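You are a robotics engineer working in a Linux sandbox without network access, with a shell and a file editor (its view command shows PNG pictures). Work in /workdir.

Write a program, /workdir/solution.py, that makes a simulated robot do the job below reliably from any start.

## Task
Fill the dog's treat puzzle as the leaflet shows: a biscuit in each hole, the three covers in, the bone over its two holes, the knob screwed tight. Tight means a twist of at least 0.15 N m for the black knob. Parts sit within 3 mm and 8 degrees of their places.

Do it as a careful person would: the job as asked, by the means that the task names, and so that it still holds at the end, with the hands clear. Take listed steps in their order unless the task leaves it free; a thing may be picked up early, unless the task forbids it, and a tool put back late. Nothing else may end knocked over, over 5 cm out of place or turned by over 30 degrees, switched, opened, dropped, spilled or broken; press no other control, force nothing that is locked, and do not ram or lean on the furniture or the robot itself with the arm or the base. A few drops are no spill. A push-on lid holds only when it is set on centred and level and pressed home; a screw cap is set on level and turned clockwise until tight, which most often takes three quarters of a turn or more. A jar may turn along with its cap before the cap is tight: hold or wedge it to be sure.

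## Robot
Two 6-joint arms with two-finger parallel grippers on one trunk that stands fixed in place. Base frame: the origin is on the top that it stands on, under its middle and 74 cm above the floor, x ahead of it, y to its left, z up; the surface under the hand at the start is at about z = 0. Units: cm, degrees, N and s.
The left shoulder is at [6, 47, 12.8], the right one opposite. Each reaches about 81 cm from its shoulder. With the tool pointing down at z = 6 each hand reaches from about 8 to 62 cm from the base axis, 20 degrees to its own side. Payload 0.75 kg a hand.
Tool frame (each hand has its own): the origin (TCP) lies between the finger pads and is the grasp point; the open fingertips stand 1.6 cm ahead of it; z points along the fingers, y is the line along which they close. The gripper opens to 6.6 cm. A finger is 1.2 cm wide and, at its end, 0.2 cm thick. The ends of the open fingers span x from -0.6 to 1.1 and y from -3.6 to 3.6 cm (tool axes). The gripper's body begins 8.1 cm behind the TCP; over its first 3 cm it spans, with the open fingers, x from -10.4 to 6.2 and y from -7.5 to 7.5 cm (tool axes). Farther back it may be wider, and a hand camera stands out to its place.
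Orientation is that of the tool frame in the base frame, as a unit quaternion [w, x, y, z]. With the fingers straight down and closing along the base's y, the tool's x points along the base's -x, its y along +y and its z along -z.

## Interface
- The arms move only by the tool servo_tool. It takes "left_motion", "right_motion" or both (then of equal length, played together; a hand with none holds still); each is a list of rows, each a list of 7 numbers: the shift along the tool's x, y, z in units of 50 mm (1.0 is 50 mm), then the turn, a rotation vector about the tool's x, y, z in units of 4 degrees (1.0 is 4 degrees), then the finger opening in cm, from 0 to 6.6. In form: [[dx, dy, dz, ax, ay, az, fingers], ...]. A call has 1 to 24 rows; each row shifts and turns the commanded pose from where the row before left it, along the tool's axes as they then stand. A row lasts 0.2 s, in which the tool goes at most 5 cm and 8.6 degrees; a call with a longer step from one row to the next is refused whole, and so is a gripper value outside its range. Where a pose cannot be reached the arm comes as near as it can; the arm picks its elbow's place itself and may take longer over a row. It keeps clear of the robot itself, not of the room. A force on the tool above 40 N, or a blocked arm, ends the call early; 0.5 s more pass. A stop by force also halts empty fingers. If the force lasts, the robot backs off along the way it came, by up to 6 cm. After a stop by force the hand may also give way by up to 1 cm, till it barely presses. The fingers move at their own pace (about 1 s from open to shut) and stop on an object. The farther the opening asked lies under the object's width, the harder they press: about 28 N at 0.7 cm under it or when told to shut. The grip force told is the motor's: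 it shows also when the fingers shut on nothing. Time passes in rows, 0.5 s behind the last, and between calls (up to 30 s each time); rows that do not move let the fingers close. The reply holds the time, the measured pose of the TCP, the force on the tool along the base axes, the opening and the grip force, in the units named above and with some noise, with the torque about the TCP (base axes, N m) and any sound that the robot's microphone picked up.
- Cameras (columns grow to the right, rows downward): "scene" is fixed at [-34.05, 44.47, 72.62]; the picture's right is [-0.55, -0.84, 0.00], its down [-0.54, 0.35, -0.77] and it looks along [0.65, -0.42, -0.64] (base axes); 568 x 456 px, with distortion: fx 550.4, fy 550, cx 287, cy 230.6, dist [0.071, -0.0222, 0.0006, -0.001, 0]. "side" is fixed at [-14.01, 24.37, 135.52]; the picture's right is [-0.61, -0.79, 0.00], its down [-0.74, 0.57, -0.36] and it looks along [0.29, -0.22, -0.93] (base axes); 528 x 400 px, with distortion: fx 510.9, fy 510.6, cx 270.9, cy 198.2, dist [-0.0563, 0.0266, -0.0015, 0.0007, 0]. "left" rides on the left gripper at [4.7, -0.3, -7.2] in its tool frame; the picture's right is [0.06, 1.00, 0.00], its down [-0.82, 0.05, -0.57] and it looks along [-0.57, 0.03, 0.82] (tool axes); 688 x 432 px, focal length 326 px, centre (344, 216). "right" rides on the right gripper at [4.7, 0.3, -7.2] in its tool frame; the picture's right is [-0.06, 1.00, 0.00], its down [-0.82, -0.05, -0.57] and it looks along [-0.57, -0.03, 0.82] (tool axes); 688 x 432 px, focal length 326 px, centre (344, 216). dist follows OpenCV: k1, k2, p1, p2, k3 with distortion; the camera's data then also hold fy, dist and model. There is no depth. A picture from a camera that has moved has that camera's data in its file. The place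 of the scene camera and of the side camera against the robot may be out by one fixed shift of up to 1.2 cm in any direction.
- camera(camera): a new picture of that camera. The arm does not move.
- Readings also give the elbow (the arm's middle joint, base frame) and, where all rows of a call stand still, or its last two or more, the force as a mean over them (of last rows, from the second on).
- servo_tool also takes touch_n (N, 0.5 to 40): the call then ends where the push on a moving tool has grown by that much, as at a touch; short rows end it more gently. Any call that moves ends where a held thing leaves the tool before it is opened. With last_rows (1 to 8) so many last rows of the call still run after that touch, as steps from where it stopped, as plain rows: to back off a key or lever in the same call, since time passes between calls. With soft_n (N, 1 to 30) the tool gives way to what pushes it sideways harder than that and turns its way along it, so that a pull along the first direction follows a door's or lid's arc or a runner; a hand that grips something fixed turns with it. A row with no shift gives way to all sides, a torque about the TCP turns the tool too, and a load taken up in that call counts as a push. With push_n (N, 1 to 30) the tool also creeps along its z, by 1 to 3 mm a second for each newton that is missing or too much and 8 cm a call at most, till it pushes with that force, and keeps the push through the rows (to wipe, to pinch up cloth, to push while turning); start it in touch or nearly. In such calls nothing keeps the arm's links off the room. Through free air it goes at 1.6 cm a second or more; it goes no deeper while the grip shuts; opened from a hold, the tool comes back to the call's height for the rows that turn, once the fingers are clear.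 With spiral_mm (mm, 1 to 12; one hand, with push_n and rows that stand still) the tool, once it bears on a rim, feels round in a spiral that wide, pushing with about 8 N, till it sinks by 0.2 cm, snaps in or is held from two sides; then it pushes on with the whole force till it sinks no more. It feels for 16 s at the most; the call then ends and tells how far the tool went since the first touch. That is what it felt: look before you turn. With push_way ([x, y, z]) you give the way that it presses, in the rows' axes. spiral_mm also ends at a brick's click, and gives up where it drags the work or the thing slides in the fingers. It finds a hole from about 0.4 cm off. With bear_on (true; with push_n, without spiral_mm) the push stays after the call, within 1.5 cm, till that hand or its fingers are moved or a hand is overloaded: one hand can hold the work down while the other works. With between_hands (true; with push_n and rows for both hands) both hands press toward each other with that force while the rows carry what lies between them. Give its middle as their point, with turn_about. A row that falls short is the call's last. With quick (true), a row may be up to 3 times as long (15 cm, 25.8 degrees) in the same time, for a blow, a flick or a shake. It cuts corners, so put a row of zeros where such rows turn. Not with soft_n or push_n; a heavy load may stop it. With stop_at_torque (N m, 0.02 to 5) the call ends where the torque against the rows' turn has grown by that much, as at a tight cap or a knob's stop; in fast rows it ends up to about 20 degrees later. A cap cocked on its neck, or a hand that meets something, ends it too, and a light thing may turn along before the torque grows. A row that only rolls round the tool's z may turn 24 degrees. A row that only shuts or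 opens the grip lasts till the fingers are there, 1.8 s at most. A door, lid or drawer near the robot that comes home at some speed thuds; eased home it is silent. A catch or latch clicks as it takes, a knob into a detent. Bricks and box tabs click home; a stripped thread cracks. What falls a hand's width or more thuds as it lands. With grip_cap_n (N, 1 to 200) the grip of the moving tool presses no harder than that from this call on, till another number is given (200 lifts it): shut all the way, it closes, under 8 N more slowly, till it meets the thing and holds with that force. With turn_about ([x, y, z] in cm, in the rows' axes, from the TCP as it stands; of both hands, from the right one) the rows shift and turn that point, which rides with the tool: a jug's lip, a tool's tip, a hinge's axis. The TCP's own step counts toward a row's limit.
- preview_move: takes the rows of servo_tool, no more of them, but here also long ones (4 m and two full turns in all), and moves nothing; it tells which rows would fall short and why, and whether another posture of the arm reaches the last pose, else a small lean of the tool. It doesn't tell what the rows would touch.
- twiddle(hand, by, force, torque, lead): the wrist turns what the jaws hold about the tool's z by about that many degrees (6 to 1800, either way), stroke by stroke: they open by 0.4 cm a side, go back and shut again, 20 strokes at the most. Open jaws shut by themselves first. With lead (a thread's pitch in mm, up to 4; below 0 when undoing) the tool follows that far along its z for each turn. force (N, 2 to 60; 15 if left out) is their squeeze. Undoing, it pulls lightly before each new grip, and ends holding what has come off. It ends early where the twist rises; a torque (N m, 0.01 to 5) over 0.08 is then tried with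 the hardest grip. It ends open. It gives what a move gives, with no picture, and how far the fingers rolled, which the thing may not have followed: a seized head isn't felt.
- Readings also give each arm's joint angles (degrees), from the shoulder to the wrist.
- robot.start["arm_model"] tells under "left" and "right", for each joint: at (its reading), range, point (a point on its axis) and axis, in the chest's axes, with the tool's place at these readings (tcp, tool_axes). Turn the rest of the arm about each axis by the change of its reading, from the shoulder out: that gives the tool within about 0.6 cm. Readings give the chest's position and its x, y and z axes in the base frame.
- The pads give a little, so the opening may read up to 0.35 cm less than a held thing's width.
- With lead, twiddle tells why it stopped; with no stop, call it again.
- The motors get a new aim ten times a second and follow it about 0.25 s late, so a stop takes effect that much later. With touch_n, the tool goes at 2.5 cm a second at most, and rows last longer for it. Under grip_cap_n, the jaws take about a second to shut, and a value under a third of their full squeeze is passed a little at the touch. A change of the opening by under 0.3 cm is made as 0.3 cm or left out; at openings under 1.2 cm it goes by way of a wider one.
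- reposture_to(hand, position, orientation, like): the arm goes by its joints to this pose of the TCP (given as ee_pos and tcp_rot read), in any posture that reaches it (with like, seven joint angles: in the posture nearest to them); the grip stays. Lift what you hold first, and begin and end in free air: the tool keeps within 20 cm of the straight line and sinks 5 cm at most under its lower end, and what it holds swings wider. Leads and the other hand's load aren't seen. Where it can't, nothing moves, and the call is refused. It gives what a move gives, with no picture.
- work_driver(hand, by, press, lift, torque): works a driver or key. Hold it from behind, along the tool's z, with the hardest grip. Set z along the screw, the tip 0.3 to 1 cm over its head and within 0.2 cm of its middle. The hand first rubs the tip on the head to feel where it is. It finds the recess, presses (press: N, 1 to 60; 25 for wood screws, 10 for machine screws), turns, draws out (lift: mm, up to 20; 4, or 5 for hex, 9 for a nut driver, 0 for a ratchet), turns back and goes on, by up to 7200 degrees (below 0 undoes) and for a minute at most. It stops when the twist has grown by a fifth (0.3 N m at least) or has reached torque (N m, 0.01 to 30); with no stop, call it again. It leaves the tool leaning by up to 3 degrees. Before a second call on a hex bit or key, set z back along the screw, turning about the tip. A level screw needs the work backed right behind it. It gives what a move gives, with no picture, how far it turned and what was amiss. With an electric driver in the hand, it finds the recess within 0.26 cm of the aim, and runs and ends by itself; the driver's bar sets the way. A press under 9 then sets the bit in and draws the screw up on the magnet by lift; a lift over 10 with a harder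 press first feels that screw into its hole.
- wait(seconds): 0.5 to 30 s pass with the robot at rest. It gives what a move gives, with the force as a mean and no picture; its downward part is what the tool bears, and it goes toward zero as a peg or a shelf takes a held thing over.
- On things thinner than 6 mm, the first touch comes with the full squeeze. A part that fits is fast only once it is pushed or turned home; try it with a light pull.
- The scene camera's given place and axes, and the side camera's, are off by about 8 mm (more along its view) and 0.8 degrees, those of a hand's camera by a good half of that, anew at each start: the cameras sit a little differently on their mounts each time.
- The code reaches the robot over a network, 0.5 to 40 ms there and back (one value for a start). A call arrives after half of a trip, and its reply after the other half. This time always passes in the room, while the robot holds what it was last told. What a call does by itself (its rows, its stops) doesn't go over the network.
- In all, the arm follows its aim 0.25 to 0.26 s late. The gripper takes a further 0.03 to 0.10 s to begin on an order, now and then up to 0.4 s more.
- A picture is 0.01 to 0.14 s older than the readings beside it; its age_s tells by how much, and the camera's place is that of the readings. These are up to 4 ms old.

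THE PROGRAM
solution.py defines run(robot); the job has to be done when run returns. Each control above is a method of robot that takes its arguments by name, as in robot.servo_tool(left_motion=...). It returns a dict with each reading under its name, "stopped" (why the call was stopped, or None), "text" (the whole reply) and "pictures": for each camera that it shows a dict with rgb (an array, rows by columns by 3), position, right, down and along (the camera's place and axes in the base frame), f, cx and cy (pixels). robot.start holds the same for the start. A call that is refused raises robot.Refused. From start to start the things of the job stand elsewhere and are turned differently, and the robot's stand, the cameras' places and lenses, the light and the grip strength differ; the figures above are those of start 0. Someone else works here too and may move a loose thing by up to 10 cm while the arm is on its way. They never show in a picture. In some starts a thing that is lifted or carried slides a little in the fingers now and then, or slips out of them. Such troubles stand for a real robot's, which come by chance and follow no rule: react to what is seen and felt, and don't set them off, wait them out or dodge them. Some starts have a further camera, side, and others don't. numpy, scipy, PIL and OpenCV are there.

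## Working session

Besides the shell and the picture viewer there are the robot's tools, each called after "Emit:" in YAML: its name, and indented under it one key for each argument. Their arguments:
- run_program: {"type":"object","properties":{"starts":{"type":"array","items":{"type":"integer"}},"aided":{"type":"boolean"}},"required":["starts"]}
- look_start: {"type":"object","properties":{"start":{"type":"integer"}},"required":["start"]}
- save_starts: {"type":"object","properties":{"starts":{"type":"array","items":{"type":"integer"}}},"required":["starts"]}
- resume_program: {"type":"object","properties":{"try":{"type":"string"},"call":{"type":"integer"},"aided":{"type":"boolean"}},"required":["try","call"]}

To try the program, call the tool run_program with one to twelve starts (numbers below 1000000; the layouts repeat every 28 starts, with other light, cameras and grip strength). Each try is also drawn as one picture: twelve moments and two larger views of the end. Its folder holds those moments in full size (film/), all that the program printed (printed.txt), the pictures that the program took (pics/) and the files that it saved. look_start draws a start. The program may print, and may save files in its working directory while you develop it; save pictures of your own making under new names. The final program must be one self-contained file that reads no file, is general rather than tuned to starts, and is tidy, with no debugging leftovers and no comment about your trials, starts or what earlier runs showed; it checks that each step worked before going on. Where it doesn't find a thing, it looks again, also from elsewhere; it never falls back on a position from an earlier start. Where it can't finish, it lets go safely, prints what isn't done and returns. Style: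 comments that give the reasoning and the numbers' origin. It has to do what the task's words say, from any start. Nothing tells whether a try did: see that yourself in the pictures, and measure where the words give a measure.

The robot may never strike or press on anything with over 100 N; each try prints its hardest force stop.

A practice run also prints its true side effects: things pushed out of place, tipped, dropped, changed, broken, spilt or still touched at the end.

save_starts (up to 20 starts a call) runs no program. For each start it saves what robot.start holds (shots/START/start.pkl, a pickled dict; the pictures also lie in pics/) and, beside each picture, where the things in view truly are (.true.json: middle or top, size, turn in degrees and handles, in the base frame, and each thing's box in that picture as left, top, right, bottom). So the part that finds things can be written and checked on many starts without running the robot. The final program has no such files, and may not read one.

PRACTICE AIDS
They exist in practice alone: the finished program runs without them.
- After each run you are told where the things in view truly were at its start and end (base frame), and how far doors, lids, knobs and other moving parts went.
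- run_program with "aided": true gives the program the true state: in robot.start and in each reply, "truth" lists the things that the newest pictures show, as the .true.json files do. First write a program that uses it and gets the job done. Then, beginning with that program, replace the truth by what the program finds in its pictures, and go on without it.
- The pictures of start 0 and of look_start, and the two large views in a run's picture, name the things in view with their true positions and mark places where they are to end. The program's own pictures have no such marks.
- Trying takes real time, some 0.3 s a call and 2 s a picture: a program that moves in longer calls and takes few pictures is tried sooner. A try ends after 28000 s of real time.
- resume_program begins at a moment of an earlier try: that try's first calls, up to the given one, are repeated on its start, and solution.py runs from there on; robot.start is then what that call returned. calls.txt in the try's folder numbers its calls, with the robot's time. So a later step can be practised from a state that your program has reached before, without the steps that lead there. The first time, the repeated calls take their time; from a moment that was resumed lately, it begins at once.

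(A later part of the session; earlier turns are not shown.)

```bash
cd /workdir; cat dev/src/20_shapes.py dev/src/25_things.py
```

```text
# ---------------------------------------------------------------------------
# Shapes of the things, as the edges that a camera sees of them. The sizes were
# measured in close-up pictures. A part's origin is the middle of its underside.
# ---------------------------------------------------------------------------


def circle(radius, centre=(0, 0), count=36):
    turn = np.linspace(0, 2 * np.pi, count, endpoint=False)
    return np.c_[np.cos(turn), np.sin(turn)] * radius + centre


def rectangle(half_x, half_y):
    return np.array([[1, 1], [-1, 1], [-1, -1], [1, -1]]) * (half_x, half_y)


def blunt_triangle(to_side, to_corner):
    """Equilateral with cut corners, one of which points along +y."""
    half = (2 * to_side - to_corner) / np.sqrt(3)
    corner = np.array([[half, to_corner], [-half, to_corner]])
    return np.vstack([corner @ rot_z(turn)[:2, :2].T for turn in (0, 120, 240)])


def along_loop(loop, count):
    """Evenly spread points of an anticlockwise loop, and the outward normals there."""
    sides = np.roll(loop, -1, 0) - loop
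    starts = np.r_[0, np.cumsum(norm(sides, axis=1))]
    way = (np.arange(count) + 0.5) / count * starts[-1]
    side = np.searchsorted(starts, way) - 1
    along = unit(sides)[side]
    return loop[side] + along * (way - starts[side])[:, None], along[:, ::-1] * (1, -1)


def at_height(flat, height):
    return np.c_[flat, np.full(len(flat), height)]


class Shape:
    """Convex solids, and points on their edges and on marks on their faces.

    Each point knows the two faces that meet there. Where just one of them faces
    the camera it lies on the outline, at which the solid's colour ends. Where
    both do it lies on a crease, which shows as a step in shading.
    """

    def __init__(self):
        self.solids, self.colours, self.samples = [], [], {}

    def _add(self, colour, point, along, out, faces, crease=False, mark=False):
        if colour not in self.colours:
            self.colours.append(colour)
        count = len(point)
        new = dict(point=point, along=along, out=out,
                   first=np.broadcast_to(faces[0], (count, 3)),
                   second=np.broadcast_to(faces[1], (count, 3)),
                   colour=np.full(count, self.colours.index(colour)),
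                   crease=np.full(count, crease), mark=np.full(count, mark),
                   solid=np.full(count, len(self.solids) - 1))
        self.samples = {key: np.concatenate([self.samples.get(key, value[:0]), value])
                        for key, value in new.items()}

    def solid(self, colour, loop, profile, count, creases=()):
        """A prism on the loop; profile lists (inset, height) from the bottom up."""
        sides = unit(np.roll(loop, -1, 0) - loop)[:, ::-1] * (1, -1)
        before = np.roll(sides, 1, 0)
        mitre = (sides + before) / (1 + (sides * before).sum(1))[:, None]
        rings = [at_height(loop - inset * mitre, height) for inset, height in profile]
        slopes = unit(np.diff(np.array(profile, float), axis=0))[:, ::-1]
        slopes = np.vstack([(0, -1), slopes, (0, 1)])

        def face(outward, level):
            return at_height(outward * slopes[level, 0], slopes[level, 1])

        normals = np.vstack([face(sides, level) for level in range(len(slopes))])
        limits = (normals * np.vstack(rings[:1] + rings)).sum(1)
        distinct = slice(len(loop) - 1, 1 - len(loop))  # the two end faces come once per side
        self.solids.append((normals[distinct], limits[distinct], np.vstack(rings)))
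        if colour is None:
            return self
        for level, ring in enumerate(rings):
            flat, outward = along_loop(ring[:, :2], count)
            faces = face(outward, level), face(outward, level + 1)
            self._add(colour, at_height(flat, ring[0, 2]), at_height(outward[:, ::-1] * (-1, 1), 0),
                      faces[0] + faces[1], faces, crease=level in creases)
        for level in range(1, len(rings)):
            rise = rings[level] - rings[level - 1]
            faces = face(sides, level), face(before, level)
            for share in (0.25, 0.5, 0.75) if rise[0, 2] > 0.5 else ():
                self._add(colour, rings[level - 1] + share * rise, unit(rise), faces[0] + faces[1], faces)
        return self

    def mark(self, loop, height, count, cone=0.0):
        """A dark patch or hole on an upper face; with a cone it shows from steeply above only."""
        flat, outward = along_loop(loop, count)
        faces = at_height(outward * cone, 1), at_height(-outward * cone, 1)
        self._add("dark", at_height(flat, height), at_height(outward[:, ::-1] * (-1, 1), 0),
                  at_height(outward, 0), faces, mark=True)
        return self

    def finger_edge(self, start, end, out, count):
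        """An edge of a finger, which the hand's camera always sees from behind."""
        points = np.linspace(start, end, count + 4)[2:-2]
        self._add("finger", points, np.tile(unit(end - start), (count, 1)), np.tile(out, (count, 1)),
                  (-UP, -UP), mark=True)
        return self

    def above(self, height):
        """The shape without the edges under a height, which are hidden while it sits in a hole."""
        upper = copy.copy(self)
        upper.samples = {key: value[self.samples["point"][:, 2] > height] for key, value in self.samples.items()}
        return upper

    def joined(self, other, placed):
        """This shape and another, which stands at a pose in this one's frame, as one."""
        whole, added = Shape(), dict(other.samples)
        whole.colours = self.colours + other.colours
        whole.solids = self.solids + [(*planes, corners)
                                      for planes, corners in zip(other.planes_at(placed), other.corners_at(placed))]
        added.update({key: added[key] @ placed[:3, :3].T for key in ("along", "out", "first", "second")},
                     point=carry(placed, added["point"]), colour=added["colour"] + len(self.colours),
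                     solid=added["solid"] + len(self.solids))
        whole.samples = {key: np.concatenate([value, added[key]]) for key, value in self.samples.items()}
        return whole

    def corners_at(self, placed):
        return [carry(placed, corners) for _, _, corners in self.solids]

    def planes_at(self, placed, margin=0.0):
        """Each solid, grown by the margin, as the half-spaces normals @ point < limits."""
        turned = [(normals @ placed[:3, :3].T, limits) for normals, limits, _ in self.solids]
        return [(normals, limits + normals @ placed[:3, 3] + margin) for normals, limits in turned]

    def corners(self):
        return np.vstack([solid[2] for solid in self.solids])

    def seen_from(self, eye):
        """The samples that show from the eye, which is given in the shape's frame."""
        samples = self.samples
        rays = eye - samples["point"]
        first, second = ((rays * samples[key]).sum(1) > 0 for key in ("first", "second"))
        shows = np.where(first & second, samples["crease"] | samples["mark"],
                         (first != second) & ~samples["mark"])
        for number, (normals, limits, _) in enumerate(self.solids):
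            index = np.flatnonzero(shows & (samples["solid"] != number))
            # A ray is inside a convex solid between its last entry and its first exit;
            # 0.05 cm of margin also drops points that merely touch another solid.
            depth = limits + 0.05 - samples["point"][index] @ normals.T
            rate = rays[index] @ normals.T
            cross = depth / np.where(abs(rate) < 1e-9, 1e-9, rate)
            enter = np.where(rate < -1e-9, cross, 0).max(1, initial=0)
            leave = np.where(rate >= -1e-9, cross, 1).min(1, initial=1)
            shows[index[enter < leave]] = False
        seen = {key: samples[key][shows] for key in ("point", "along", "out", "colour", "mark")}
        seen["crease"] = (first & second & samples["crease"])[shows]
        return seen
FIRM = 200  # as a cap on the grip force: none, which leaves about 28 N


class Kind:
    """A sort of loose part and how it is gripped.

    colour: the map in which it is looked for. period: the turn after which it looks and fits the
    same (0 if round). width: what the fingers close on. tips: how high over its underside the
    fingertips end. squeeze: the grip force in N.
    """

    def __init__(self, name, shape, colour, period, width, tips, squeeze):
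        self.name, self.shape, self.colour, self.period = name, shape, colour, period
        self.width, self.tips, self.squeeze = width, tips, squeeze
        self.height = shape.corners()[:, 2].max()
        self.radius = norm(shape.corners()[:, :2], axis=1).max()
        self.footprint = cv2.contourArea(cv2.convexHull(shape.corners()[:, :2].astype(np.float32)))

    def lowest(self, placed):
        return carry(placed, self.shape.corners())[:, 2].min()

    def likenesses(self):
        """The turns that leave the part as it is; for a round one, every 10 degrees."""
        return np.arange(0, 360, self.period or 10)


def cover_kind(name, colour, plate, period):
    """A bevelled plate with a wooden handle; the fingers take the handle's 2.1 cm head."""
    shape = Shape().solid(colour, plate, [(0.08, 0), (0, 0.08), (0, 0.8), (0.1, 0.9)], 48, creases=(2,))
    shape.solid(None, circle(0.6, count=12), [(0, 0.9), (0, 1.92)], 0)
    shape.solid("wood", circle(1.05), [(0, 1.92), (0, 3.1), (0.3, 3.4)], 24, creases=(1, 2))
    return Kind(name, shape, colour, period, width=2.1, tips=1.7, squeeze=FIRM)


def bone_shape():
    shape = Shape().solid("white", rectangle(6.4, 1.8), [(0, 0), (0, 1.6)], 90, creases=(1,))
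    shape.mark(circle(0.63), 1.6, 20)
    for lobe in rectangle(6.4, 1.2):
        shape.solid("white", circle(1.5, lobe, 24), [(0, 0), (0, 1.6)], 20, creases=(1,))
    return shape


def knob_shape():
    shape = Shape().solid(None, circle(1.2, count=18), [(0, 0), (0, 0.67)], 0)
    return shape.solid("black", circle(1.59), [(0, 0.67), (0, 1.78), (0.29, 2.1)], 36, creases=(1, 2))


def biscuit_shape():
    profile = [(0.13, 0), (0, 0.13), (0, 1.31), (0.13, 1.5)]
    return Shape().solid("biscuit", circle(1.2), profile, 32, creases=(2, 3))


# A biscuit is held by its upper part, as there is no room for fingers beside it in a hole.
BISCUIT = Kind("biscuit", biscuit_shape(), "biscuit", 0, width=2.4, tips=0.65, squeeze=12)
ROUND_COVER = cover_kind("round cover", "red", circle(2.6), 0)
SQUARE_COVER = cover_kind("square cover", "blue", rectangle(2.4, 2.4), 90)
TRIANGLE_COVER = cover_kind("triangle cover", "green", blunt_triangle(2.0, 2.95), 120)
BONE = Kind("bone", bone_shape(), "white", 180, width=3.6, tips=0.5, squeeze=FIRM)
KNOB = Kind("knob", knob_shape(), "black", 0, width=3.2, tips=0.75, squeeze=FIRM)
BISCUIT_DOTS = at_height(circle(0.55, count=6), 0)
KINDS = (ROUND_COVER, SQUARE_COVER, TRIANGLE_COVER, BONE, KNOB, BISCUIT)

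# The board's frame has its origin in the middle of the top face, x along its length and y
# towards the stud. Holes and recesses have a 0.15 cm chamfer.
BOARD_HALF = np.array([14.5, 9.5])
BOARD_TOP = 3.5
RECESS_DEPTH = 0.8
HOLE_DEPTH = 2.45
PLAIN_HOLES = ((-4.8, 5.0), (4.8, 5.0))
STUD = (0.0, 5.0)
STUD_HEIGHT = 2.9
THREAD_START = 2.33  # the knob slides down to here
PITCH = 0.125  # an M8 thread
RECESSES = {ROUND_COVER: ((-9.2, -4.2), circle(2.7)),
            SQUARE_COVER: ((0.0, -4.2), rectangle(2.5, 2.5)),
            TRIANGLE_COVER: ((9.2, -4.8), blunt_triangle(2.1, 3.05))}


def board_shape():
    quarters = [circle(1.8, corner, 16)[np.arange(4 * k, 4 * k + 5) % 16]
                for k, corner in enumerate(rectangle(*BOARD_HALF - 1.8))]
    shape = Shape().solid("wood", np.vstack(quarters), [(0, -3.2), (0, 0)], 130, creases=(1,))
    for hole in PLAIN_HOLES:
        shape.mark(circle(1.5, hole), -0.15, 28)
    for centre, outline in RECESSES.values():
        shape.mark(outline + centre, -0.15, 32).mark(circle(1.5, centre), -RECESS_DEPTH, 24, cone=1.0)
    for sign in (-1, 1):  # the two printed paws
        paw = upright(11.2 * sign, 4.95, 0, -20 * sign)
        blots = [(circle(1) * (0.68, 0.62), 12)]
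        blots += [(circle(1) * (0.28, 0.37) + toe, 6)
                  for toe in ((0.42, 1.47), (-0.42, 1.47), (1.07, 0.81), (-1.07, 0.81))]
        for loop, count in blots:
            shape.mark(carry(paw, at_height(loop, 0))[:, :2], 0, count)
    return shape.solid(None, circle(0.57, STUD, 10), [(0, 0), (0, STUD_HEIGHT)], 0)


BOARD = board_shape()

# The leaflet is an A3 sheet on a stand. Its frame lies on the table under the middle of the
# sheet's lower edge, with x pointing away from the reader.
SHEET_WIDTH, SHEET_BACK, SHEET_TOP = 42, 13.5, 26.5
LEAFLET = Shape().solid(None, np.array([[0, 0], [19.3, 0], [SHEET_BACK, SHEET_TOP]]),
                        [(0, -SHEET_WIDTH / 2), (0, SHEET_WIDTH / 2)], 0)
LEAFLET_UPRIGHT = pose(rot_x(90))

# The fingers in the tool frame, as the hand cameras show them: (x, y beyond the gap, z).
FINGER_OUTLINE = np.array([[1.72, 2.16, -2.7], [0.82, 0.18, 1.79], [0.82, 0.0, 1.79],
                           [-0.17, 0.0, 1.79], [-1.9, 0.48, -3.0]])
FINGER_HULL = np.array([[0.82, 0.0, 1.79], [-0.17, 0.0, 1.79], [0.82, 0.2, 1.79], [-0.17, 0.2, 1.79],
                        [1.0, 0.6, 0.85], [-0.5, 0.6, 0.85], [1.2, 1.0, -0.1], [-0.85, 1.0, -0.1],
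                        [1.4, 1.4, -1.0], [-1.2, 1.4, -1.0], [1.8, 2.3, -3.0], [-1.9, 2.3, -3.0],
                        [2.3, 3.6, -5.0], [-2.6, 3.6, -5.0]])
FINGERTIP = np.array([0.3, 0.0, 1.79])
PAD = np.array([0.3, 0.0, 1.39])  # middle of the grip, 0.4 cm behind the fingertips
OPEN = 6.6


def both_fingers(points, gap):
    return [(points + (0, gap / 2, 0)) * (1, sign, 1) for sign in (1, -1)]


def finger_shape(gap):
    shape = Shape()
    for sign, (back, outer, near, far, root) in zip((1, -1), both_fingers(FINGER_OUTLINE, gap)):
        shape.finger_edge(0.6 * back + 0.4 * outer, outer, (0, sign, 1), 14)
        shape.finger_edge(near, far, (0, -sign, 0), 6).finger_edge(far, root, (0, -sign, 0), 16)
    return shape


def finger_screens(gap):
    """Two convex pieces per finger that cover what it hides, out to the picture's border."""
    inner = np.array([[-2.98, 0.78, -6.0]])
    wedge = np.vstack([FINGER_OUTLINE, inner])
    flank = np.vstack([FINGER_OUTLINE[:1], inner, FINGER_OUTLINE[:1] + (0, 9, 0), inner + (0, 9, 0)])
    return both_fingers(wedge, gap) + both_fingers(flank, gap)


def gripper_body():
    """Points on the gripper's body, as the robot's description gives it, and on the wrist.
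    The robot itself keeps the ends of the fingers' rail 3 cm farther off than that."""
    rim = along_loop(rectangle(8.3, 7.5) + (-2.1, 0), 20)[0]
    rim = np.vstack([rim, rectangle(8.3, 7.5) + (-2.1, 0), rectangle(4, 4), rectangle(2.5, 10.5)])
    wrist = [at_height(circle(5.0, count=8), z) for z in (-17, -21, -25)]
    return np.vstack([at_height(rim, -8.1), at_height(rim, -13.0)] + wrist)


GRIPPER_BODY = gripper_body()
```

```bash
cd /workdir; cat dev/src/40_arm.py; cat dev/c2.py
```

```text
# ---------------------------------------------------------------------------
# Moving an arm exactly, although its joints are soft and their readings are off.
# ---------------------------------------------------------------------------


class Setback(Exception):
    """A step did not work out; it is tried afresh from what can be seen then."""


class Stuck(Exception):
    """The job cannot be finished."""


def camera_pose(picture):
    left, _, right = np.linalg.svd(np.c_[picture["right"], picture["down"], picture["along"]])
    return pose(left @ right, picture["position"])


def steps_between(first, second, length=3.0, turn=6.0):
    """Poses on the straight way, the second included; 3 cm and 6 degrees fit in a row."""
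    step = step_between(first, second)
    count = int(np.ceil(max(norm(step[:3]) / length, norm(step[3:]) / turn, 1e-6)))
    return [nudged(first, step * k / count) for k in range(1, count)] + [second]


class Arm:
    """One arm. Poses given to and by it are true ones: calibration is applied inside.

    A joint only follows once its aim is ahead by more than its friction band, so its lag
    (aim less reading) is middle + PLAY or middle - PLAY after moving up or down. The middle
    depends on the load and is kept up to date from every move.
    """

    # Half widths of the bands in degrees, a little under those of slow sweeps to and fro:
    # falling short is put right by the next step, while overshooting would hunt.
    PLAY = np.array([0.24, 0.7, 0.45, 0.1, 0.1, 0.25])

    def __init__(self, robot, side):
        self.robot, self.side = robot, side
        self.signs = np.array([-1, 1, 1, -1, 1, -1]) if side == "left" else np.ones(6)  # of the joints' readings
        self.offsets = np.zeros(6)
        self.middle = np.zeros(6)
        self.opening = OPEN
        self.shunned = []  # poses at which the present step has failed
        self._read(robot.start)
        self.aim = self.read_pose
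        self.given_mount = inv(self.read_pose) @ camera_pose(robot.start["pictures"][side])
        self.mount = self.given_mount
        self.balance = white_balance(robot.start["pictures"][side])

    def _read(self, reply):
        w, x, y, z = reply[self.side + "_tcp_rot"]
        self.read_pose = pose(Rotation.from_quat([x, y, z, w]).as_matrix(), reply[self.side + "_ee_pos"])
        # The joints are read to 0.1 degrees, the TCP's place to 0.1 mm. The third reading is always 0.
        q = np.delete(reply[self.side + "_joint angles"], 2) * self.signs
        rates = point_rates(self.side, q)
        miss = self.read_pose[:3, 3] - forward(self.side, q)[:3, 3]
        self.q = q + rates.T @ np.linalg.solve(rates @ rates.T + 0.04 * np.eye(3), miss)
        self.force = np.array(reply[self.side + "_force"])
        self.gap = reply[self.side + "_finger_gap"]
        self.torque = np.array(reply[self.side + "_wrist_torque"])

    @property
    def tool(self):
        return forward(self.side, self.q + self.offsets)

    def joints_for(self, tool, spare=1.0):
        """The readings at which the hand truly has this pose; None if that is out of reach.
        spare scales the margins, which plans need to be wider than the moves that follow them."""
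        q = backward(self.side, tool)
        if q is None:
            return None
        q = q - self.offsets
        # The elbow is straight at 11 degrees and the wrist at 0; close to that the arm gets inexact.
        bent = q[2] > 11 + 13 * spare and q[4] > 12 * spare
        return q if bent and (q > JOINT_LOW + 5 * spare).all() and (q < JOINT_HIGH - 5 * spare).all() else None

    def play(self, aims, rest=0, learn=True, **options):
        """Sends the aims (poses as the motors read them) as rows, and then rest still rows.
        learn: the load on the joints is a lasting one, so that their lag is worth keeping."""
        rows, last = [], self.aim
        for aim in aims:
            for between in steps_between(last, aim, 4.8, 8.2):
                step = step_between(last, between)
                rows.append((between, [*map(float, step / (5, 5, 5, 4, 4, 4)), self.opening]))
                last = between
        rows += [(last, [0.0] * 6 + [self.opening])] * rest
        before = self.q
        for first in range(0, len(rows), 24):
            chunk = rows[first:first + 24]
            try:
                reply = self.robot.servo_tool(**{self.side + "_motion": [row for _, row in chunk]}, **options)
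            except self.robot.Refused as refusal:
                raise Setback(f"the {self.side} arm refused to move: {refusal}") from None
            self.aim = chunk[-1][0]
            if self.took(reply):
                return reply
        if learn:
            self._learn_lag(before)
        return reply

    def took(self, reply):
        """Takes in a reply. True if the call ended early: the robot then aims where it stands."""
        self._read(reply)
        early = bool(reply["stopped"]) or "out of reach" in reply["text"] or "now the measured" in reply["text"]
        if early:
            self.aim = self.read_pose
        return early

    def _learn_lag(self, before):
        aimed = backward(self.side, self.aim)
        if aimed is None:
            return
        lag, change = aimed - self.q, self.q - before
        edge = lag - np.sign(change) * self.PLAY
        middle = np.where((abs(change) > 0.25) & (self.PLAY > 0.2), edge, self.middle)
        self.middle = np.clip(np.clip(middle, lag - self.PLAY, lag + self.PLAY), -2, 2)

    def _must(self, aims, rest=0, **options):
        """True if all was played, False after a stop at the asked torque; other stops are setbacks."""
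        last = aims[-1] if aims else self.aim
        reply = self.play(aims, rest, **options)
        if "torque grew" in (reply["stopped"] or ""):
            return False
        if reply["stopped"] or self.aim is not last:
            raise Setback(f"the {self.side} arm was stopped: {reply['stopped'] or 'out of reach'}")
        return True

    def follow(self, tools, rest=0, **options):
        """Goes through true poses, each joint aimed ahead by its lag."""
        aims, q = [], self.q
        for tool in tools:
            goal = self.joints_for(tool, spare=0.3)
            if goal is None:
                raise Setback(f"a pose is out of the {self.side} arm's reach")
            aims.append(forward(self.side, goal + self.middle + self.PLAY * np.clip((goal - q) / 0.3, -1, 1)))
            q = goal
        return self._must(aims, rest, **options)

    def bend_elbow(self):
        """An elbow that is about straight could give either way as the hand draws in.
        Swinging the fingers inwards about the wrist decides it for the right way."""
        if self.q[2] < 18:
            self._must([forward(self.side, self.q + bend * np.array([0, -0.5, 1, 0, 0, 0])) for bend in range(6, 31, 6)])

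    def straight(self, tool, length=2.0, rest=0):
        self.follow(steps_between(self.tool, tool, length), rest)

    def shift_to(self, *places):
        """Takes the TCP through places by shifts alone: rows that turn add about 1 mm of scatter."""
        aim, q, aims, goals = self.aim, self.q, [], [self.tool[:3, 3]]
        for place in places:
            goals += list(np.linspace(goals[-1], place, int(np.ceil(norm(place - goals[-1]) / 0.6 + 1e-6)) + 1)[1:])
        for goal in goals[1:]:
            for _ in range(80):  # the aim is drawn on, by half steps, until the joints would have followed
                aimed = backward(self.side, aim)
                if aimed is None:
                    raise Setback(f"a place is out of the {self.side} arm's reach")
                after = np.clip(q, aimed - self.middle - self.PLAY, aimed - self.middle + self.PLAY)
                short = goal - forward(self.side, after + self.offsets)[:3, 3]
                if norm(short) < 0.01:
                    break
                aim = moved(aim, 0.5 * short)
            aims.append(aim)
            q = after
        self._must(aims)

    def settle(self, place, sideways=0.06, upward=0.1, point=(0, 0, 0), tries=7):
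        """Shifts until the point of the tool is at the place. False if it does not get there."""
        for attempt in range(tries + 1):
            short = place - carry(self.tool, point)
            if norm(short[:2]) < sideways and abs(short[2]) < upward:
                return True
            if attempt < tries:
                self.shift_to(self.tool[:3, 3] + short)
        return False

    def fingers(self, opening, squeeze=None):
        self.opening = float(opening)
        self._must([], 2, learn=False, **({} if squeeze is None else {"grip_cap_n": float(squeeze)}))

    def look(self):
        """The arm is at rest, so its last readings hold. The camera's place as given with the
        picture is not used: it is off by a shift that does not turn with the hand."""
        return Shot(self, self.robot.camera(camera=self.side)["pictures"][self.side], self.q, self.gap)


class Shot:
    """A picture with the readings that go with it, to be viewed under the latest calibration."""

    def __init__(self, arm, picture, q, gap):
        self.arm, self.picture, self.q, self.gap = arm, picture, q, gap

    def tool(self):
        return forward(self.arm.side, self.q + self.arm.offsets)

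    def view(self):
        view = View(self.picture, self.tool() @ self.arm.mount, self.arm.balance)
        return view.hiding([carry(self.tool(), screen) for screen in finger_screens(self.gap)], margin=3)
import pickle,sys,glob,re,numpy as np
np.set_printoptions(precision=2,suppress=True,linewidth=200)
for d in sorted(glob.glob('/workdir/runs/039_*')+glob.glob('/workdir/runs/034_*')):
    L=open(d+'/out.txt').read().split('\n'); st,log=pickle.load(open(d+'/rec.pkl','rb'))
    for i,l in enumerate(L):
        m=re.match(r'#(\d+) +insert (\w) knob _ -> (\w+)',l)
        if not m: continue
        n=int(m[1]); side={'L':'left','R':'right'}[m[2]]
        low=[x for x in L[:i] if 'lower' in x][-1]
        def tr(n): return [(t['centre'],t['tilt']) for t in log[n-1][2].get('truth',[]) if 'knob' in t['name']]
        nxt=next(k for k in range(n+1,len(log)) if log[k-1][0]=='camera')
        a,b,c=[log[k-1][2] for k in (n-1,n+1,n+2)]
        P=lambda r:np.array(r[side+'_ee_pos'])
        print(d[-8:],n,m[3],low.split('->')[1][:60],'|',tr(n),tr(nxt),'stroke d',P(b)-P(a),'F',b[side+'_force'],'open d',P(c)-P(b),b['stopped'] and 'STOP')
```

```bash
cd /workdir; for s in 320 322; do grep -n "take . knob\|take . black\|fill knob" runs/040_start$s/out.txt | head -3; done; awk '/fill knob/{p=1} p{print} /tighten/{if(p)exit}' runs/040_start320/out.txt | cut -c1-200 | head -70; cat dev/harness.py | head -120
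```

```text
303:#369 t495 take R knob[45.77 -25.28 -0.10|0.0 0.0] [-0.25 -0.15 2.70|30.0 156.0]
359:#451 t573 take L knob[22.04 7.07 -0.02|20.0 0.0] [0.19 -0.23 2.54|0.0 180.0]
312:#369 t572 take R knob[5.69 -25.25 0.03|0.0 0.0] [-0.29 0.00 2.70|0.0 156.0]
"""dev only: logs all replies, traces the job's steps, replays offline"""
import sys,pickle,time,traceback,functools,copy,os,json
import numpy as np,cv2
np.set_printoptions(precision=2,suppress=True,linewidth=250)
STD=('time_s','left_','right_','chest','taken','left joints allow','right joints allow','stops so far')
class Rec:
    def __init__(s,robot): s._r=robot; s.start=robot.start; s.Refused=robot.Refused; s.log=[]; s.n=0; s.t=0; s.truth=robot.start.get('truth'); s.npic=0
    def __getattr__(s,name):
        def call(**kw):
            o=getattr(s._r,name)(**kw); s.n+=1; s.t=o.get('time_s',s.t); s.truth=o.get('truth',s.truth); r=dict(o)
            if o.get('pictures'):
                s.npic+=1; r['pictures']={k:{**v,'rgb':cv2.imencode('.png',v['rgb'],[cv2.IMWRITE_PNG_COMPRESSION,1])[1]} for k,v in o['pictures'].items()}
            s.log.append((name,kw,r)); ex=[l for l in o['text'].split('\n') if l and not l.startswith(STD)]
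            if ex or o.get('stopped'): print('   ! call',s.n,name,o.get('stopped'),ex)
            return o
        return call
    def save(s): pickle.dump((s.start,[None]*(s.n-len(s.log))+s.log),open('rec.pkl','wb'))
class Replay:
    class Refused(Exception): pass
    def __init__(s,d): s.start,s.log=pickle.load(open(d+'/rec.pkl','rb')); s.i=sum(x is None for x in s.log); s.d=d
    def __getattr__(s,name):
        def call(**kw):
            if s.i>=len(s.log): raise SystemExit('end of log')
            n,k,o=s.log[s.i]; s.i+=1
            if n!=name: raise SystemExit('diverged at %d'%s.i)
            o=dict(o)
            if o.get('pictures'): o['pictures']={k:{**v,'rgb':cv2.imdecode(v['rgb'],1)} for k,v in o['pictures'].items()}
            return o
        return call
def short(S,x):
    if isinstance(x,np.ndarray): return '[%.2f %.2f %.2f|%.1f %.1f]'%(*x[:3,3],S.yaw_of(x),S.lean_of(x)) if x.shape==(4,4) else str(x) if x.size<7 else 'arr'
    if isinstance(x,(float,np.floating)): return '%.2f'%x
    if isinstance(x,S.Arm): return x.side[0].upper()
    if isinstance(x,S.Thing): return x.kind.name+short(S,x.pose)
    if isinstance(x,(S.Kind,S.Seat)): return x.name
    if isinstance(x,S.Fit): return 'fit%s s%.2f n%d'%(short(S,x.pose),x.score,x.count)
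    if isinstance(x,S.Move): return 'move(%.1f %s tilt %.0f turn %d)'%(x.cost,x.arm and x.arm.side,np.degrees(np.arcsin(x.grip[2,0]))*-1 if x.grip is not None else 0,x.turn)+short(S,x.goal)
    if isinstance(x,(tuple,list)): return '('+' '.join(short(S,a) for a in x[:6])+')'
    if isinstance(x,(bool,np.bool_,int,str,type(None))): return str(x)
    return '_'
def trace(S,rec,extra={}):
    depth=[0]
    def wrap(cls,name,pre=True,post=None):
        f=getattr(cls,name,None)
        if f is None: return
        @functools.wraps(f)
        def g(*a,**k):
            head=' '*depth[0]+name+' '+' '.join(short(S,x) for x in a[1:])
            if pre: print('#%d t%.0f %s'%(rec.n,rec.t,head))
            depth[0]+=1; n0=rec.n; t0=time.process_time()
            try: r=f(*a,**k)
            except S.Setback as e:
                if not getattr(e,'told',0): e.told=1; print('#%d SETBACK in %s: %s'%(rec.n,name,e))
                raise
            finally: depth[0]-=1
            if post or not pre: print('#%d   %s -> %s %s'%(rec.n,head if not pre else ' '*depth[0]+name,short(S,r),post(a,r,rec.n-n0,time.process_time()-t0) if post else ''))
            return r
        setattr(cls,name,g)
    def hold(a,r,n,t):
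        j=a[0]; P=a[1].tool()@j.hold; tr=[x for x in (rec.truth or []) if j.held.kind.name.split()[0] in x['name'].replace('round dog','') and np.linalg.norm(np.array(x['centre'][:2])-P[:2,3])<3]
        return 'hold %s axis %s at %s %s'%(j.hold[:3,3],j.hold[:3,2]*57.3,short(S,P),[(x['centre'],x['yaw'],x['tilt']) for x in tr] or '')
    J=S.Job
    for n in 'calibrate search see_board take line_up put_in put_down set_aside tighten examine inspect find_lost'.split(): wrap(J,n)
    wrap(S,'plan_fetch',False,lambda a,r,n,t:'cpu %.1f'%t); wrap(S,'locate_fallen',False,lambda a,r,n,t:'cpu %.1f'%t); wrap(J,'twist',False); wrap(J,'sight',False); wrap(J,'measure_hold',False,hold); wrap(J,'lower',False,lambda a,r,n,t:'%d calls miss %s F %s'%(n,a[3]-S.carry(a[1].tool,a[2]),a[1].force)); wrap(S,'biscuit_top',False)
    wrap(S.Arm,'settle',False,lambda a,r,n,t:'%d calls miss %s'%(n,a[1]-S.carry(a[0].tool,a[4] if len(a)>4 else np.zeros(3)))); wrap(S.Arm,'fingers',False,lambda a,r,n,t:'gap %.2f'%a[0].gap)
    wrap(S.Scene,'track_board',False,lambda a,r,n,t:short(S,a[0].board)); wrap(S.Scene,'see_leaflet',False,lambda a,r,n,t:short(S,a[0].leaflet)+' %.0f'%a[0].leaflet_votes.max())
    wrap(S.Calibration,'solve',False,lambda a,r,n,t:'n %d cost %.1f'%(len(a[0].boards),a[0].cost)); wrap(J,'insert',False)
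    wrap(J,'check_seat',False); wrap(S.Scene,'seat_miss',False); wrap(J,'wind_back',False)
    f=S.Scene.enter
    def enter(s,kind,placed,*a,**k):
        n=len(s.loose); r=f(s,kind,placed,*a,**k)
        if len(s.loose)>n: print('#%d    new %s %s'%(rec.n,kind.name,short(S,placed)))
        return r
    S.Scene.enter=enter
def dump(S,job,f):
    if hasattr(job.scene.leaflet_votes,'max') and job.calibrated: job.scene.leaflet_votes=0
    class P(pickle.Pickler):
        def persistent_id(s,o):
            if isinstance(o,S.Kind): return ('kind',o.name)
            if isinstance(o,(Rec,Replay)): return ('robot',)
    P(open(f,'wb')).dump(job)
def restore(S,rec,f):
    class U(pickle.Unpickler):
        def persistent_load(s,p): return rec if p[0]=='robot' else next(k for k in S.KINDS if k.name==p[1])
    return U(open(f,'rb')).load()
def checkpoints(S,rec,d):
    os.makedirs(d,exist_ok=True)
    for n in ('fill','put_in','tighten','free_hands'):
        def mk(f):
            def g(job,*a,**k):
                if not os.path.exists(f'{d}/{rec.n}.pkl') or isinstance(rec._r,Replay): dump(S,job,f'{d}/{rec.n}.pkl')
                return f(job,*a,**k)
            return g
        setattr(S.Job,n,mk(getattr(S.Job,n)))
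def looks(S,rec,job):
    """job state as it was when the picture of call n had been used"""
    os.makedirs('st',exist_ok=True); f=S.Arm.play; g=S.Arm.look; done=[None]
    def flush():
        if done[0]: dump(S,job,'st/%d.pkl'%done[0]); done[0]=None
    def play(*a,**k): flush(); return f(*a,**k)
    def look(*a,**k): flush(); r=g(*a,**k); done[0]=rec.n; return r
    S.Arm.play=play; S.Arm.look=look; rec.flush=flush
def resume(robot,run,n,fn,out='out.txt'):
    if out: sys.stdout=open(out,'w',buffering=1)
    from load import load
    S=load(); rec=Rec(robot); rec.n=n; trace(S,rec); job=restore(S,rec,f'/workdir/runs/{run}/ck/{n}.pkl'); t=time.time()
    if not isinstance(robot,Replay): checkpoints(S,rec,'ck'); looks(S,rec,job)
    try: fn(S,rec,job)
    except SystemExit as e: print('exit',e)
    except Exception: traceback.print_exc(file=sys.stdout)
    print('calls',rec.n,'pics',rec.npic,'wall %.0f cpu %.0f'%(time.time()-t,time.process_time()))
    if not isinstance(robot,Replay): rec.flush(); rec.save()
    return S,rec,job
def main(robot,after=None,out='out.txt',new=False):
    if out: sys.stdout=open(out,'w',buffering=1)
    from load import load
    if not isinstance(robot,Replay): os.system('cp -r /workdir/dev/src .')
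    S=load(src=robot.d+'/src') if isinstance(robot,Replay) and not new else load(); rec=Rec(robot); trace(S,rec); t=time.time(); job=S.Job(rec)
    if not isinstance(robot,Replay): checkpoints(S,rec,'ck'); looks(S,rec,job)
    if after: after(S,rec,job)
```

```bash
cd /workdir; sed -n 303,360p runs/040_start320/out.txt | cut -c1-210; echo; sed -n 312,372p runs/040_start322/out.txt | cut -c1-210
```

```text
#369 t495 take R knob[45.77 -25.28 -0.10|0.0 0.0] [-0.25 -0.15 2.70|30.0 156.0]
#372    sight R knob[45.77 -25.28 -0.10|0.0 0.0] 2.00 -> None 
#374    sight R knob[46.02 -25.20 -0.04|0.0 0.0] 0.80 -> None 
#376    settle [ 46.   -25.24   1.84] 0.15 0.30 [0.3  0.   1.39] -> True 2 calls miss [-0.05 -0.09 -0.03]
#377    settle [ 46.   -25.24   1.34] 0.08 0.10 [0.3  0.   1.39] -> True 1 calls miss [-0.01 -0.06 -0.09]
#378    fingers 0 200 -> None gap 3.10
#380 t510 put_in R knob _
#380 t510  line_up R knob _
#382     measure_hold _ -> True hold [0.81 0.01 2.61] axis [-24.73  -0.12 -51.69] at [40.39 6.23 8.46|23.9 0.9] [([40.0, 6.0, 9.5], 78.0, 1)]
#382     track_board _ -> True [35.22 6.81 3.49|-95.6 0.0]
#386     settle [40.19  6.32  7.09] 0.10 0.20 [0.81 0.01 2.61] -> False 3 calls miss [-0.06  0.1   0.13]
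#387     measure_hold _ -> True hold [0.81 0.   2.61] axis [-24.74  -0.07 -51.69] at [40.26 6.22 6.96|24.3 0.5] [([39.9, 6.0, 8.0], 79.0, 1)]
#387     track_board _ -> True [35.24 6.79 3.51|-95.7 0.1]
#389     settle [40.21  6.3   6.62] 0.06 0.12 [0.81 0.   2.61] -> True 2 calls miss [-0.04  0.04  0.06]
#392     lower R [0.81 0.   2.61] [40.21  6.3   5.8 ] -> True 3 calls miss [ 0.    0.01 -0.04] F [6.2 8.  1.6]
#394     measure_hold _ -> True hold [0.85 0.01 2.57] axis [-25.98  -0.22 -51.07] at [40.18 6.25 5.85|24.3 0.7] [([39.8, 6.1, 6.9], 79.0, 0)]
#394     track_board _ -> True [35.27 7.09 3.43|-95.7 0.3]
#394    insert R knob _ -> False 
#395    settle [40.23  6.6   7.35] 0.50 0.40 [0.85 0.01 2.57] -> True 1 calls miss [ 0.02 -0.01  0.15]
#395 t523  line_up R knob _
#398     measure_hold _ -> True hold [0.82 0.   2.61] axis [-25.22  -0.2  -51.45] at [40.26 6.62 8.49|24.2 0.9] [([39.9, 6.4, 9.6], 79.0, 1)]
#398     track_board _ -> True [35.18 6.80 3.50|-95.8 0.1]
#402     settle [40.15  6.3   7.11] 0.10 0.20 [0.82 0.   2.61] -> False 3 calls miss [-0.07 -0.09 -0.27]
#403     measure_hold _ -> True hold [0.81 0.01 2.61] axis [-25.07  -0.23 -51.52] at [40.22 6.39 7.37|24.1 0.7] [([39.9, 6.2, 8.4], 79.0, 1)]
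#403     track_board _ -> True [35.19 6.79 3.48|-95.9 0.2]
#404     settle [40.15  6.28  6.6 ] 0.06 0.12 [0.81 0.01 2.61] -> True 1 calls miss [-0.01  0.03  0.  ]
#406     lower R [0.81 0.01 2.61] [40.16  6.28  5.78] -> True 2 calls miss [-0.04 -0.   -0.07] F [3.1 3.2 3.6]
#408     measure_hold _ -> True hold [0.88 0.01 2.55] axis [-26.72  -0.16 -50.69] at [40.14 6.21 5.87|23.9 0.7] [([39.8, 6.0, 6.9], 79.0, 0)]
#408     track_board _ -> True [35.25 7.06 3.44|-95.9 0.2]
#408    insert R knob _ -> False 
#410    settle [40.21  6.56  7.35] 0.50 0.40 [0.88 0.01 2.55] -> True 2 calls miss [-0.11  0.09  0.08]
#410 t534  line_up R knob _
#413     measure_hold _ -> True hold [0.83 0.   2.6 ] axis [-25.56  -0.2  -51.28] at [40.34 6.48 8.17|23.9 1.2] [([40.0, 6.3, 9.2], 79.0, 2)]
#413     track_board _ -> True [35.19 6.79 3.52|-96.0 0.1]
#417     settle [40.16  6.27  7.13] 0.10 0.20 [0.83 0.   2.6 ] -> False 3 calls miss [0.13 0.01 0.1 ]
#418     measure_hold _ -> True hold [0.83 0.01 2.61] axis [-25.52  -0.2  -51.3 ] at [40.03 6.27 7.03|24.3 0.4] [([39.7, 6.0, 8.1], 80.0, 1)]
#418     track_board _ -> True [35.27 7.07 3.46|-96.0 0.3]
#419     settle [40.23  6.56  7.08] 0.10 0.20 [0.83 0.01 2.61] -> True 1 calls miss [-0.05  0.01 -0.06]
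#420     measure_hold _ -> True hold [0.82 0.01 2.62] axis [-25.4   -0.22 -51.36] at [40.28 6.56 7.13|24.2 0.6] [([39.9, 6.3, 8.2], 80.0, 1)]
#420     track_board _ -> True [35.28 7.07 3.45|-96.0 0.3]
#426     settle [40.24  6.56  6.58] 0.06 0.12 [0.82 0.01 2.62] -> True 6 calls miss [ 0.04  0.01 -0.05]
#433     lower R [0.82 0.01 2.62] [40.24  6.56  5.76] -> True 7 calls miss [-0.19 -0.01  0.14] F [ -9.8 -15.4  13.4]
#434     measure_hold _ -> True hold [1.05 0.   2.23] axis [-28.58  -0.2  -49.66] at [40.21 6.25 5.85|23.8 0.5] [([39.8, 6.1, 6.9], 80.0, 0)]
#434     track_board _ -> True [35.29 7.10 3.43|-96.0 0.2]
#434    insert R knob _ -> False 
#437    settle [40.25  6.59  7.35] 0.50 0.40 [1.05 0.   2.23] -> False 3 calls miss [ 0.13 -0.21  0.65]
#437 SETBACK in put_in: the knob does not go in
knob: the knob does not go in
#438 t561 set_aside R
#438 t561  put_down R [22.00 7.00 0.00|20.0 0.0]
#441     measure_hold _ -> True hold [1.02 0.01 2.22] axis [-25.17  -0.25 -51.48] at [21.83 6.94 8.82|19.9 4.2] [([21.4, 6.8, 9.9], 77.0, 5)]
#441     track_board _ -> True [35.30 6.84 3.40|-95.3 0.1]
#447     lower R [1.02 0.01 2.22] [22.    7.   -0.05] -> True 5 calls miss [-0.06 -0.12 -0.11] F [0.4 1.8 3.9]
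#448     fingers 4.20 -> None gap 4.19
#451    new knob [22.04 7.07 -0.02|20.0 0.3]
#451   plan_fetch knob -> (knob[22.04 7.07 -0.02|20.0 0.0] move(0.1 left tilt 0 turn 100)[40.27 6.37 4.99|-95.3 0.1] True) cpu 0.1
#451 t573 take L knob[22.04 7.07 -0.02|20.0 0.0] [0.19 -0.23 2.54|0.0 180.0]
#455    sight L knob[22.04 7.07 -0.02|20.0 0.0] 2.00 -> None 

#369 t572 take R knob[5.69 -25.25 0.03|0.0 0.0] [-0.29 0.00 2.70|0.0 156.0]
#374    sight R knob[5.69 -25.25 0.03|0.0 0.0] 2.00 -> None 
#376    sight R knob[5.63 -25.37 -0.04|0.0 0.0] 0.80 -> None 
#378    settle [  5.71 -25.35   1.71] 0.15 0.30 [0.3  0.   1.39] -> True 2 calls miss [ 0.   -0.05  0.  ]
#379    settle [  5.71 -25.35   1.21] 0.08 0.10 [0.3  0.   1.39] -> True 1 calls miss [-0.04  0.07  0.06]
#380    fingers 0 200 -> None gap 3.08
#382 t596 put_in R knob _
#382 t596  line_up R knob _
#384     measure_hold _ -> True hold [0.87 0.   2.53] axis [-23.92  -0.14 -52.07] at [29.05 12.62 7.18|68.1 2.3] [([29.3, 12.6, 8.2], 62.0, 2)]
#384     track_board _ -> True [25.05 12.50 3.52|-93.0 0.3]
#388     settle [30.05 12.22  7.1 ] 0.10 0.20 [0.87 0.   2.53] -> False 3 calls miss [-0.06 -0.12 -0.04]
#389     measure_hold _ -> True hold [0.86 0.   2.54] axis [-23.89  -0.09 -52.08] at [30.11 12.34 7.13|66.6 0.7] [([30.3, 12.3, 8.1], 60.0, 1)]
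#389     track_board _ -> True [25.06 12.40 3.52|-92.4 0.1]
#397     settle [30.04 12.19  6.63] 0.06 0.12 [0.86 0.   2.54] -> False 8 calls miss [-0.05 -0.08 -0.05]
#427     lower R [0.86 0.   2.54] [30.05 12.19  5.81] -> False 30 calls miss [-0.06 -0.15 -0.64] F [ 4.4 12.6  4.4]
#427    insert R knob _ -> False 
#428    settle [30.04 12.19  7.43] 0.50 0.40 [0.86 0.   2.54] -> True 1 calls miss [ 0.03  0.03 -0.22]
#428 t634  line_up R knob _
#431     measure_hold _ -> True hold [0.86 0.   2.54] axis [-23.85  -0.12 -52.1 ] at [30.23 12.35 8.76|67.2 0.5] [([30.4, 12.3, 9.7], 61.0, 1)]
#431     track_board _ -> True [25.04 12.47 3.55|-93.2 0.2]
#435     settle [30.05 12.18  7.13] 0.10 0.20 [0.86 0.   2.54] -> False 3 calls miss [-0.02 -0.07 -0.25]
#436     measure_hold _ -> True hold [0.86 0.   2.54] axis [-23.93  -0.1  -52.06] at [30.07 12.25 7.38|66.9 0.2] [([30.3, 12.2, 8.4], 61.0, 1)]
#436     track_board _ -> True [25.05 12.49 3.52|-93.2 0.3]
#439     settle [30.05 12.2   6.6 ] 0.06 0.12 [0.86 0.   2.54] -> True 3 calls miss [ 0.03 -0.05 -0.11]
#465     lower R [0.86 0.   2.54] [30.05 12.21  5.78] -> False 26 calls miss [ 0.07 -0.2  -0.6 ] F [4.8 8.  7.8]
#465    insert R knob _ -> False 
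#466    settle [30.05 12.2   7.4 ] 0.50 0.40 [0.86 0.   2.54] -> True 1 calls miss [ 0.25 -0.04  0.13]
#466 t668  line_up R knob _
#469     measure_hold _ -> True hold [0.9  0.   2.51] axis [-25.51  -0.13 -51.31] at [29.93 12.29 8.60|66.7 1.5] [([30.2, 12.3, 9.6], 60.0, 1)]
#469     track_board _ -> True [25.05 12.46 3.53|-93.2 0.2]
#471     settle [30.05 12.18  7.12] 0.10 0.20 [0.9  0.   2.51] -> True 1 calls miss [0.   0.01 0.02]
#472     measure_hold _ -> True hold [0.9  0.   2.51] axis [-25.5   -0.14 -51.31] at [30.04 12.16 7.10|67.0 0.4] [([30.3, 12.1, 8.1], 61.0, 1)]
#472     track_board _ -> True [25.05 12.51 3.54|-93.2 0.2]
#473     settle [30.05 12.22  6.62] 0.06 0.12 [0.9  0.   2.51] -> True 1 calls miss [-0.05 -0.02 -0.  ]
#492     lower R [0.9  0.   2.51] [30.05 12.22  5.8 ] -> True 19 calls miss [-0.05  0.02 -0.13] F [ 8.7  5.  -1.9]
#494     measure_hold _ -> True hold [0.95 0.   2.47] axis [-27.02  -0.17 -50.53] at [30.09 12.14 5.90|65.1 0.6] [([30.3, 12.1, 6.9], 59.0, 0)]
#494     track_board _ -> True [25.04 12.64 3.47|-93.1 0.1]
#494    insert R knob _ -> True 
#496    fingers 4.20 -> None gap 4.22
#499     track_board _ -> True [24.97 12.51 3.45|-92.8 0.2]
#499     seat_miss _ knob -> fit[0.03 0.05 0.09|-0.0 0.4] s0.95 n81 
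#499    check_seat _ knob -> True 
#499 t698 tighten 
#508    wind_back L [29.99 12.19 5.83|0.0 0.0] 104.60 0 -> [29.98 12.17 5.83|0.0 0.0] 
#509    settle [29.98 12.17  6.98] 0.10 0.15 [-0.   -0.    1.39] -> True 1 calls miss [-0.03  0.09 -0.08]
#510    fingers 0 200 -> None gap 3.10
#513    fingers 4.80 -> None gap 4.80
#517    wind_back L [29.98 12.17 5.72|0.0 0.0] 104.60 0 -> [29.97 12.22 5.74|0.0 0.0] 
#519    settle [29.97 12.22  6.89] 0.10 0.15 [-0.   -0.    1.39] -> True 2 calls miss [-0.05  0.04 -0.02]
#520    fingers 0 200 -> None gap 3.08
#523    fingers 4.80 -> None gap 4.78
#527    wind_back L [29.97 12.22 5.63|0.0 0.0] 104.60 0 -> [29.95 12.21 5.62|0.0 0.0] 
#529    settle [29.95 12.21  6.77] 0.10 0.15 [-0.   -0.    1.39] -> True 2 calls miss [-0.04  0.06 -0.03]
#530    fingers 0 200 -> None gap 3.05
#533    fingers 4.80 -> None gap 4.75
#537    wind_back L [29.95 12.21 5.51|0.0 0.0] 104.60 0 -> [29.97 12.25 5.51|0.0 0.0] 
#539    settle [29.97 12.25  6.66] 0.10 0.15 [-0.   -0.    1.39] -> True 2 calls miss [-0.01  0.03  0.02]
#540    fingers 0 200 -> None gap 3.10
#543    fingers 4.80 -> None gap 4.80
#547    wind_back L [29.97 12.25 5.40|0.0 0.0] 104.60 0 -> [29.97 12.26 5.38|0.0 0.0] 
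#548    settle [29.97 12.26  6.53] 0.10 0.15 [-0.   -0.    1.39] -> True 1 calls miss [-0.    0.03 -0.  ]
```

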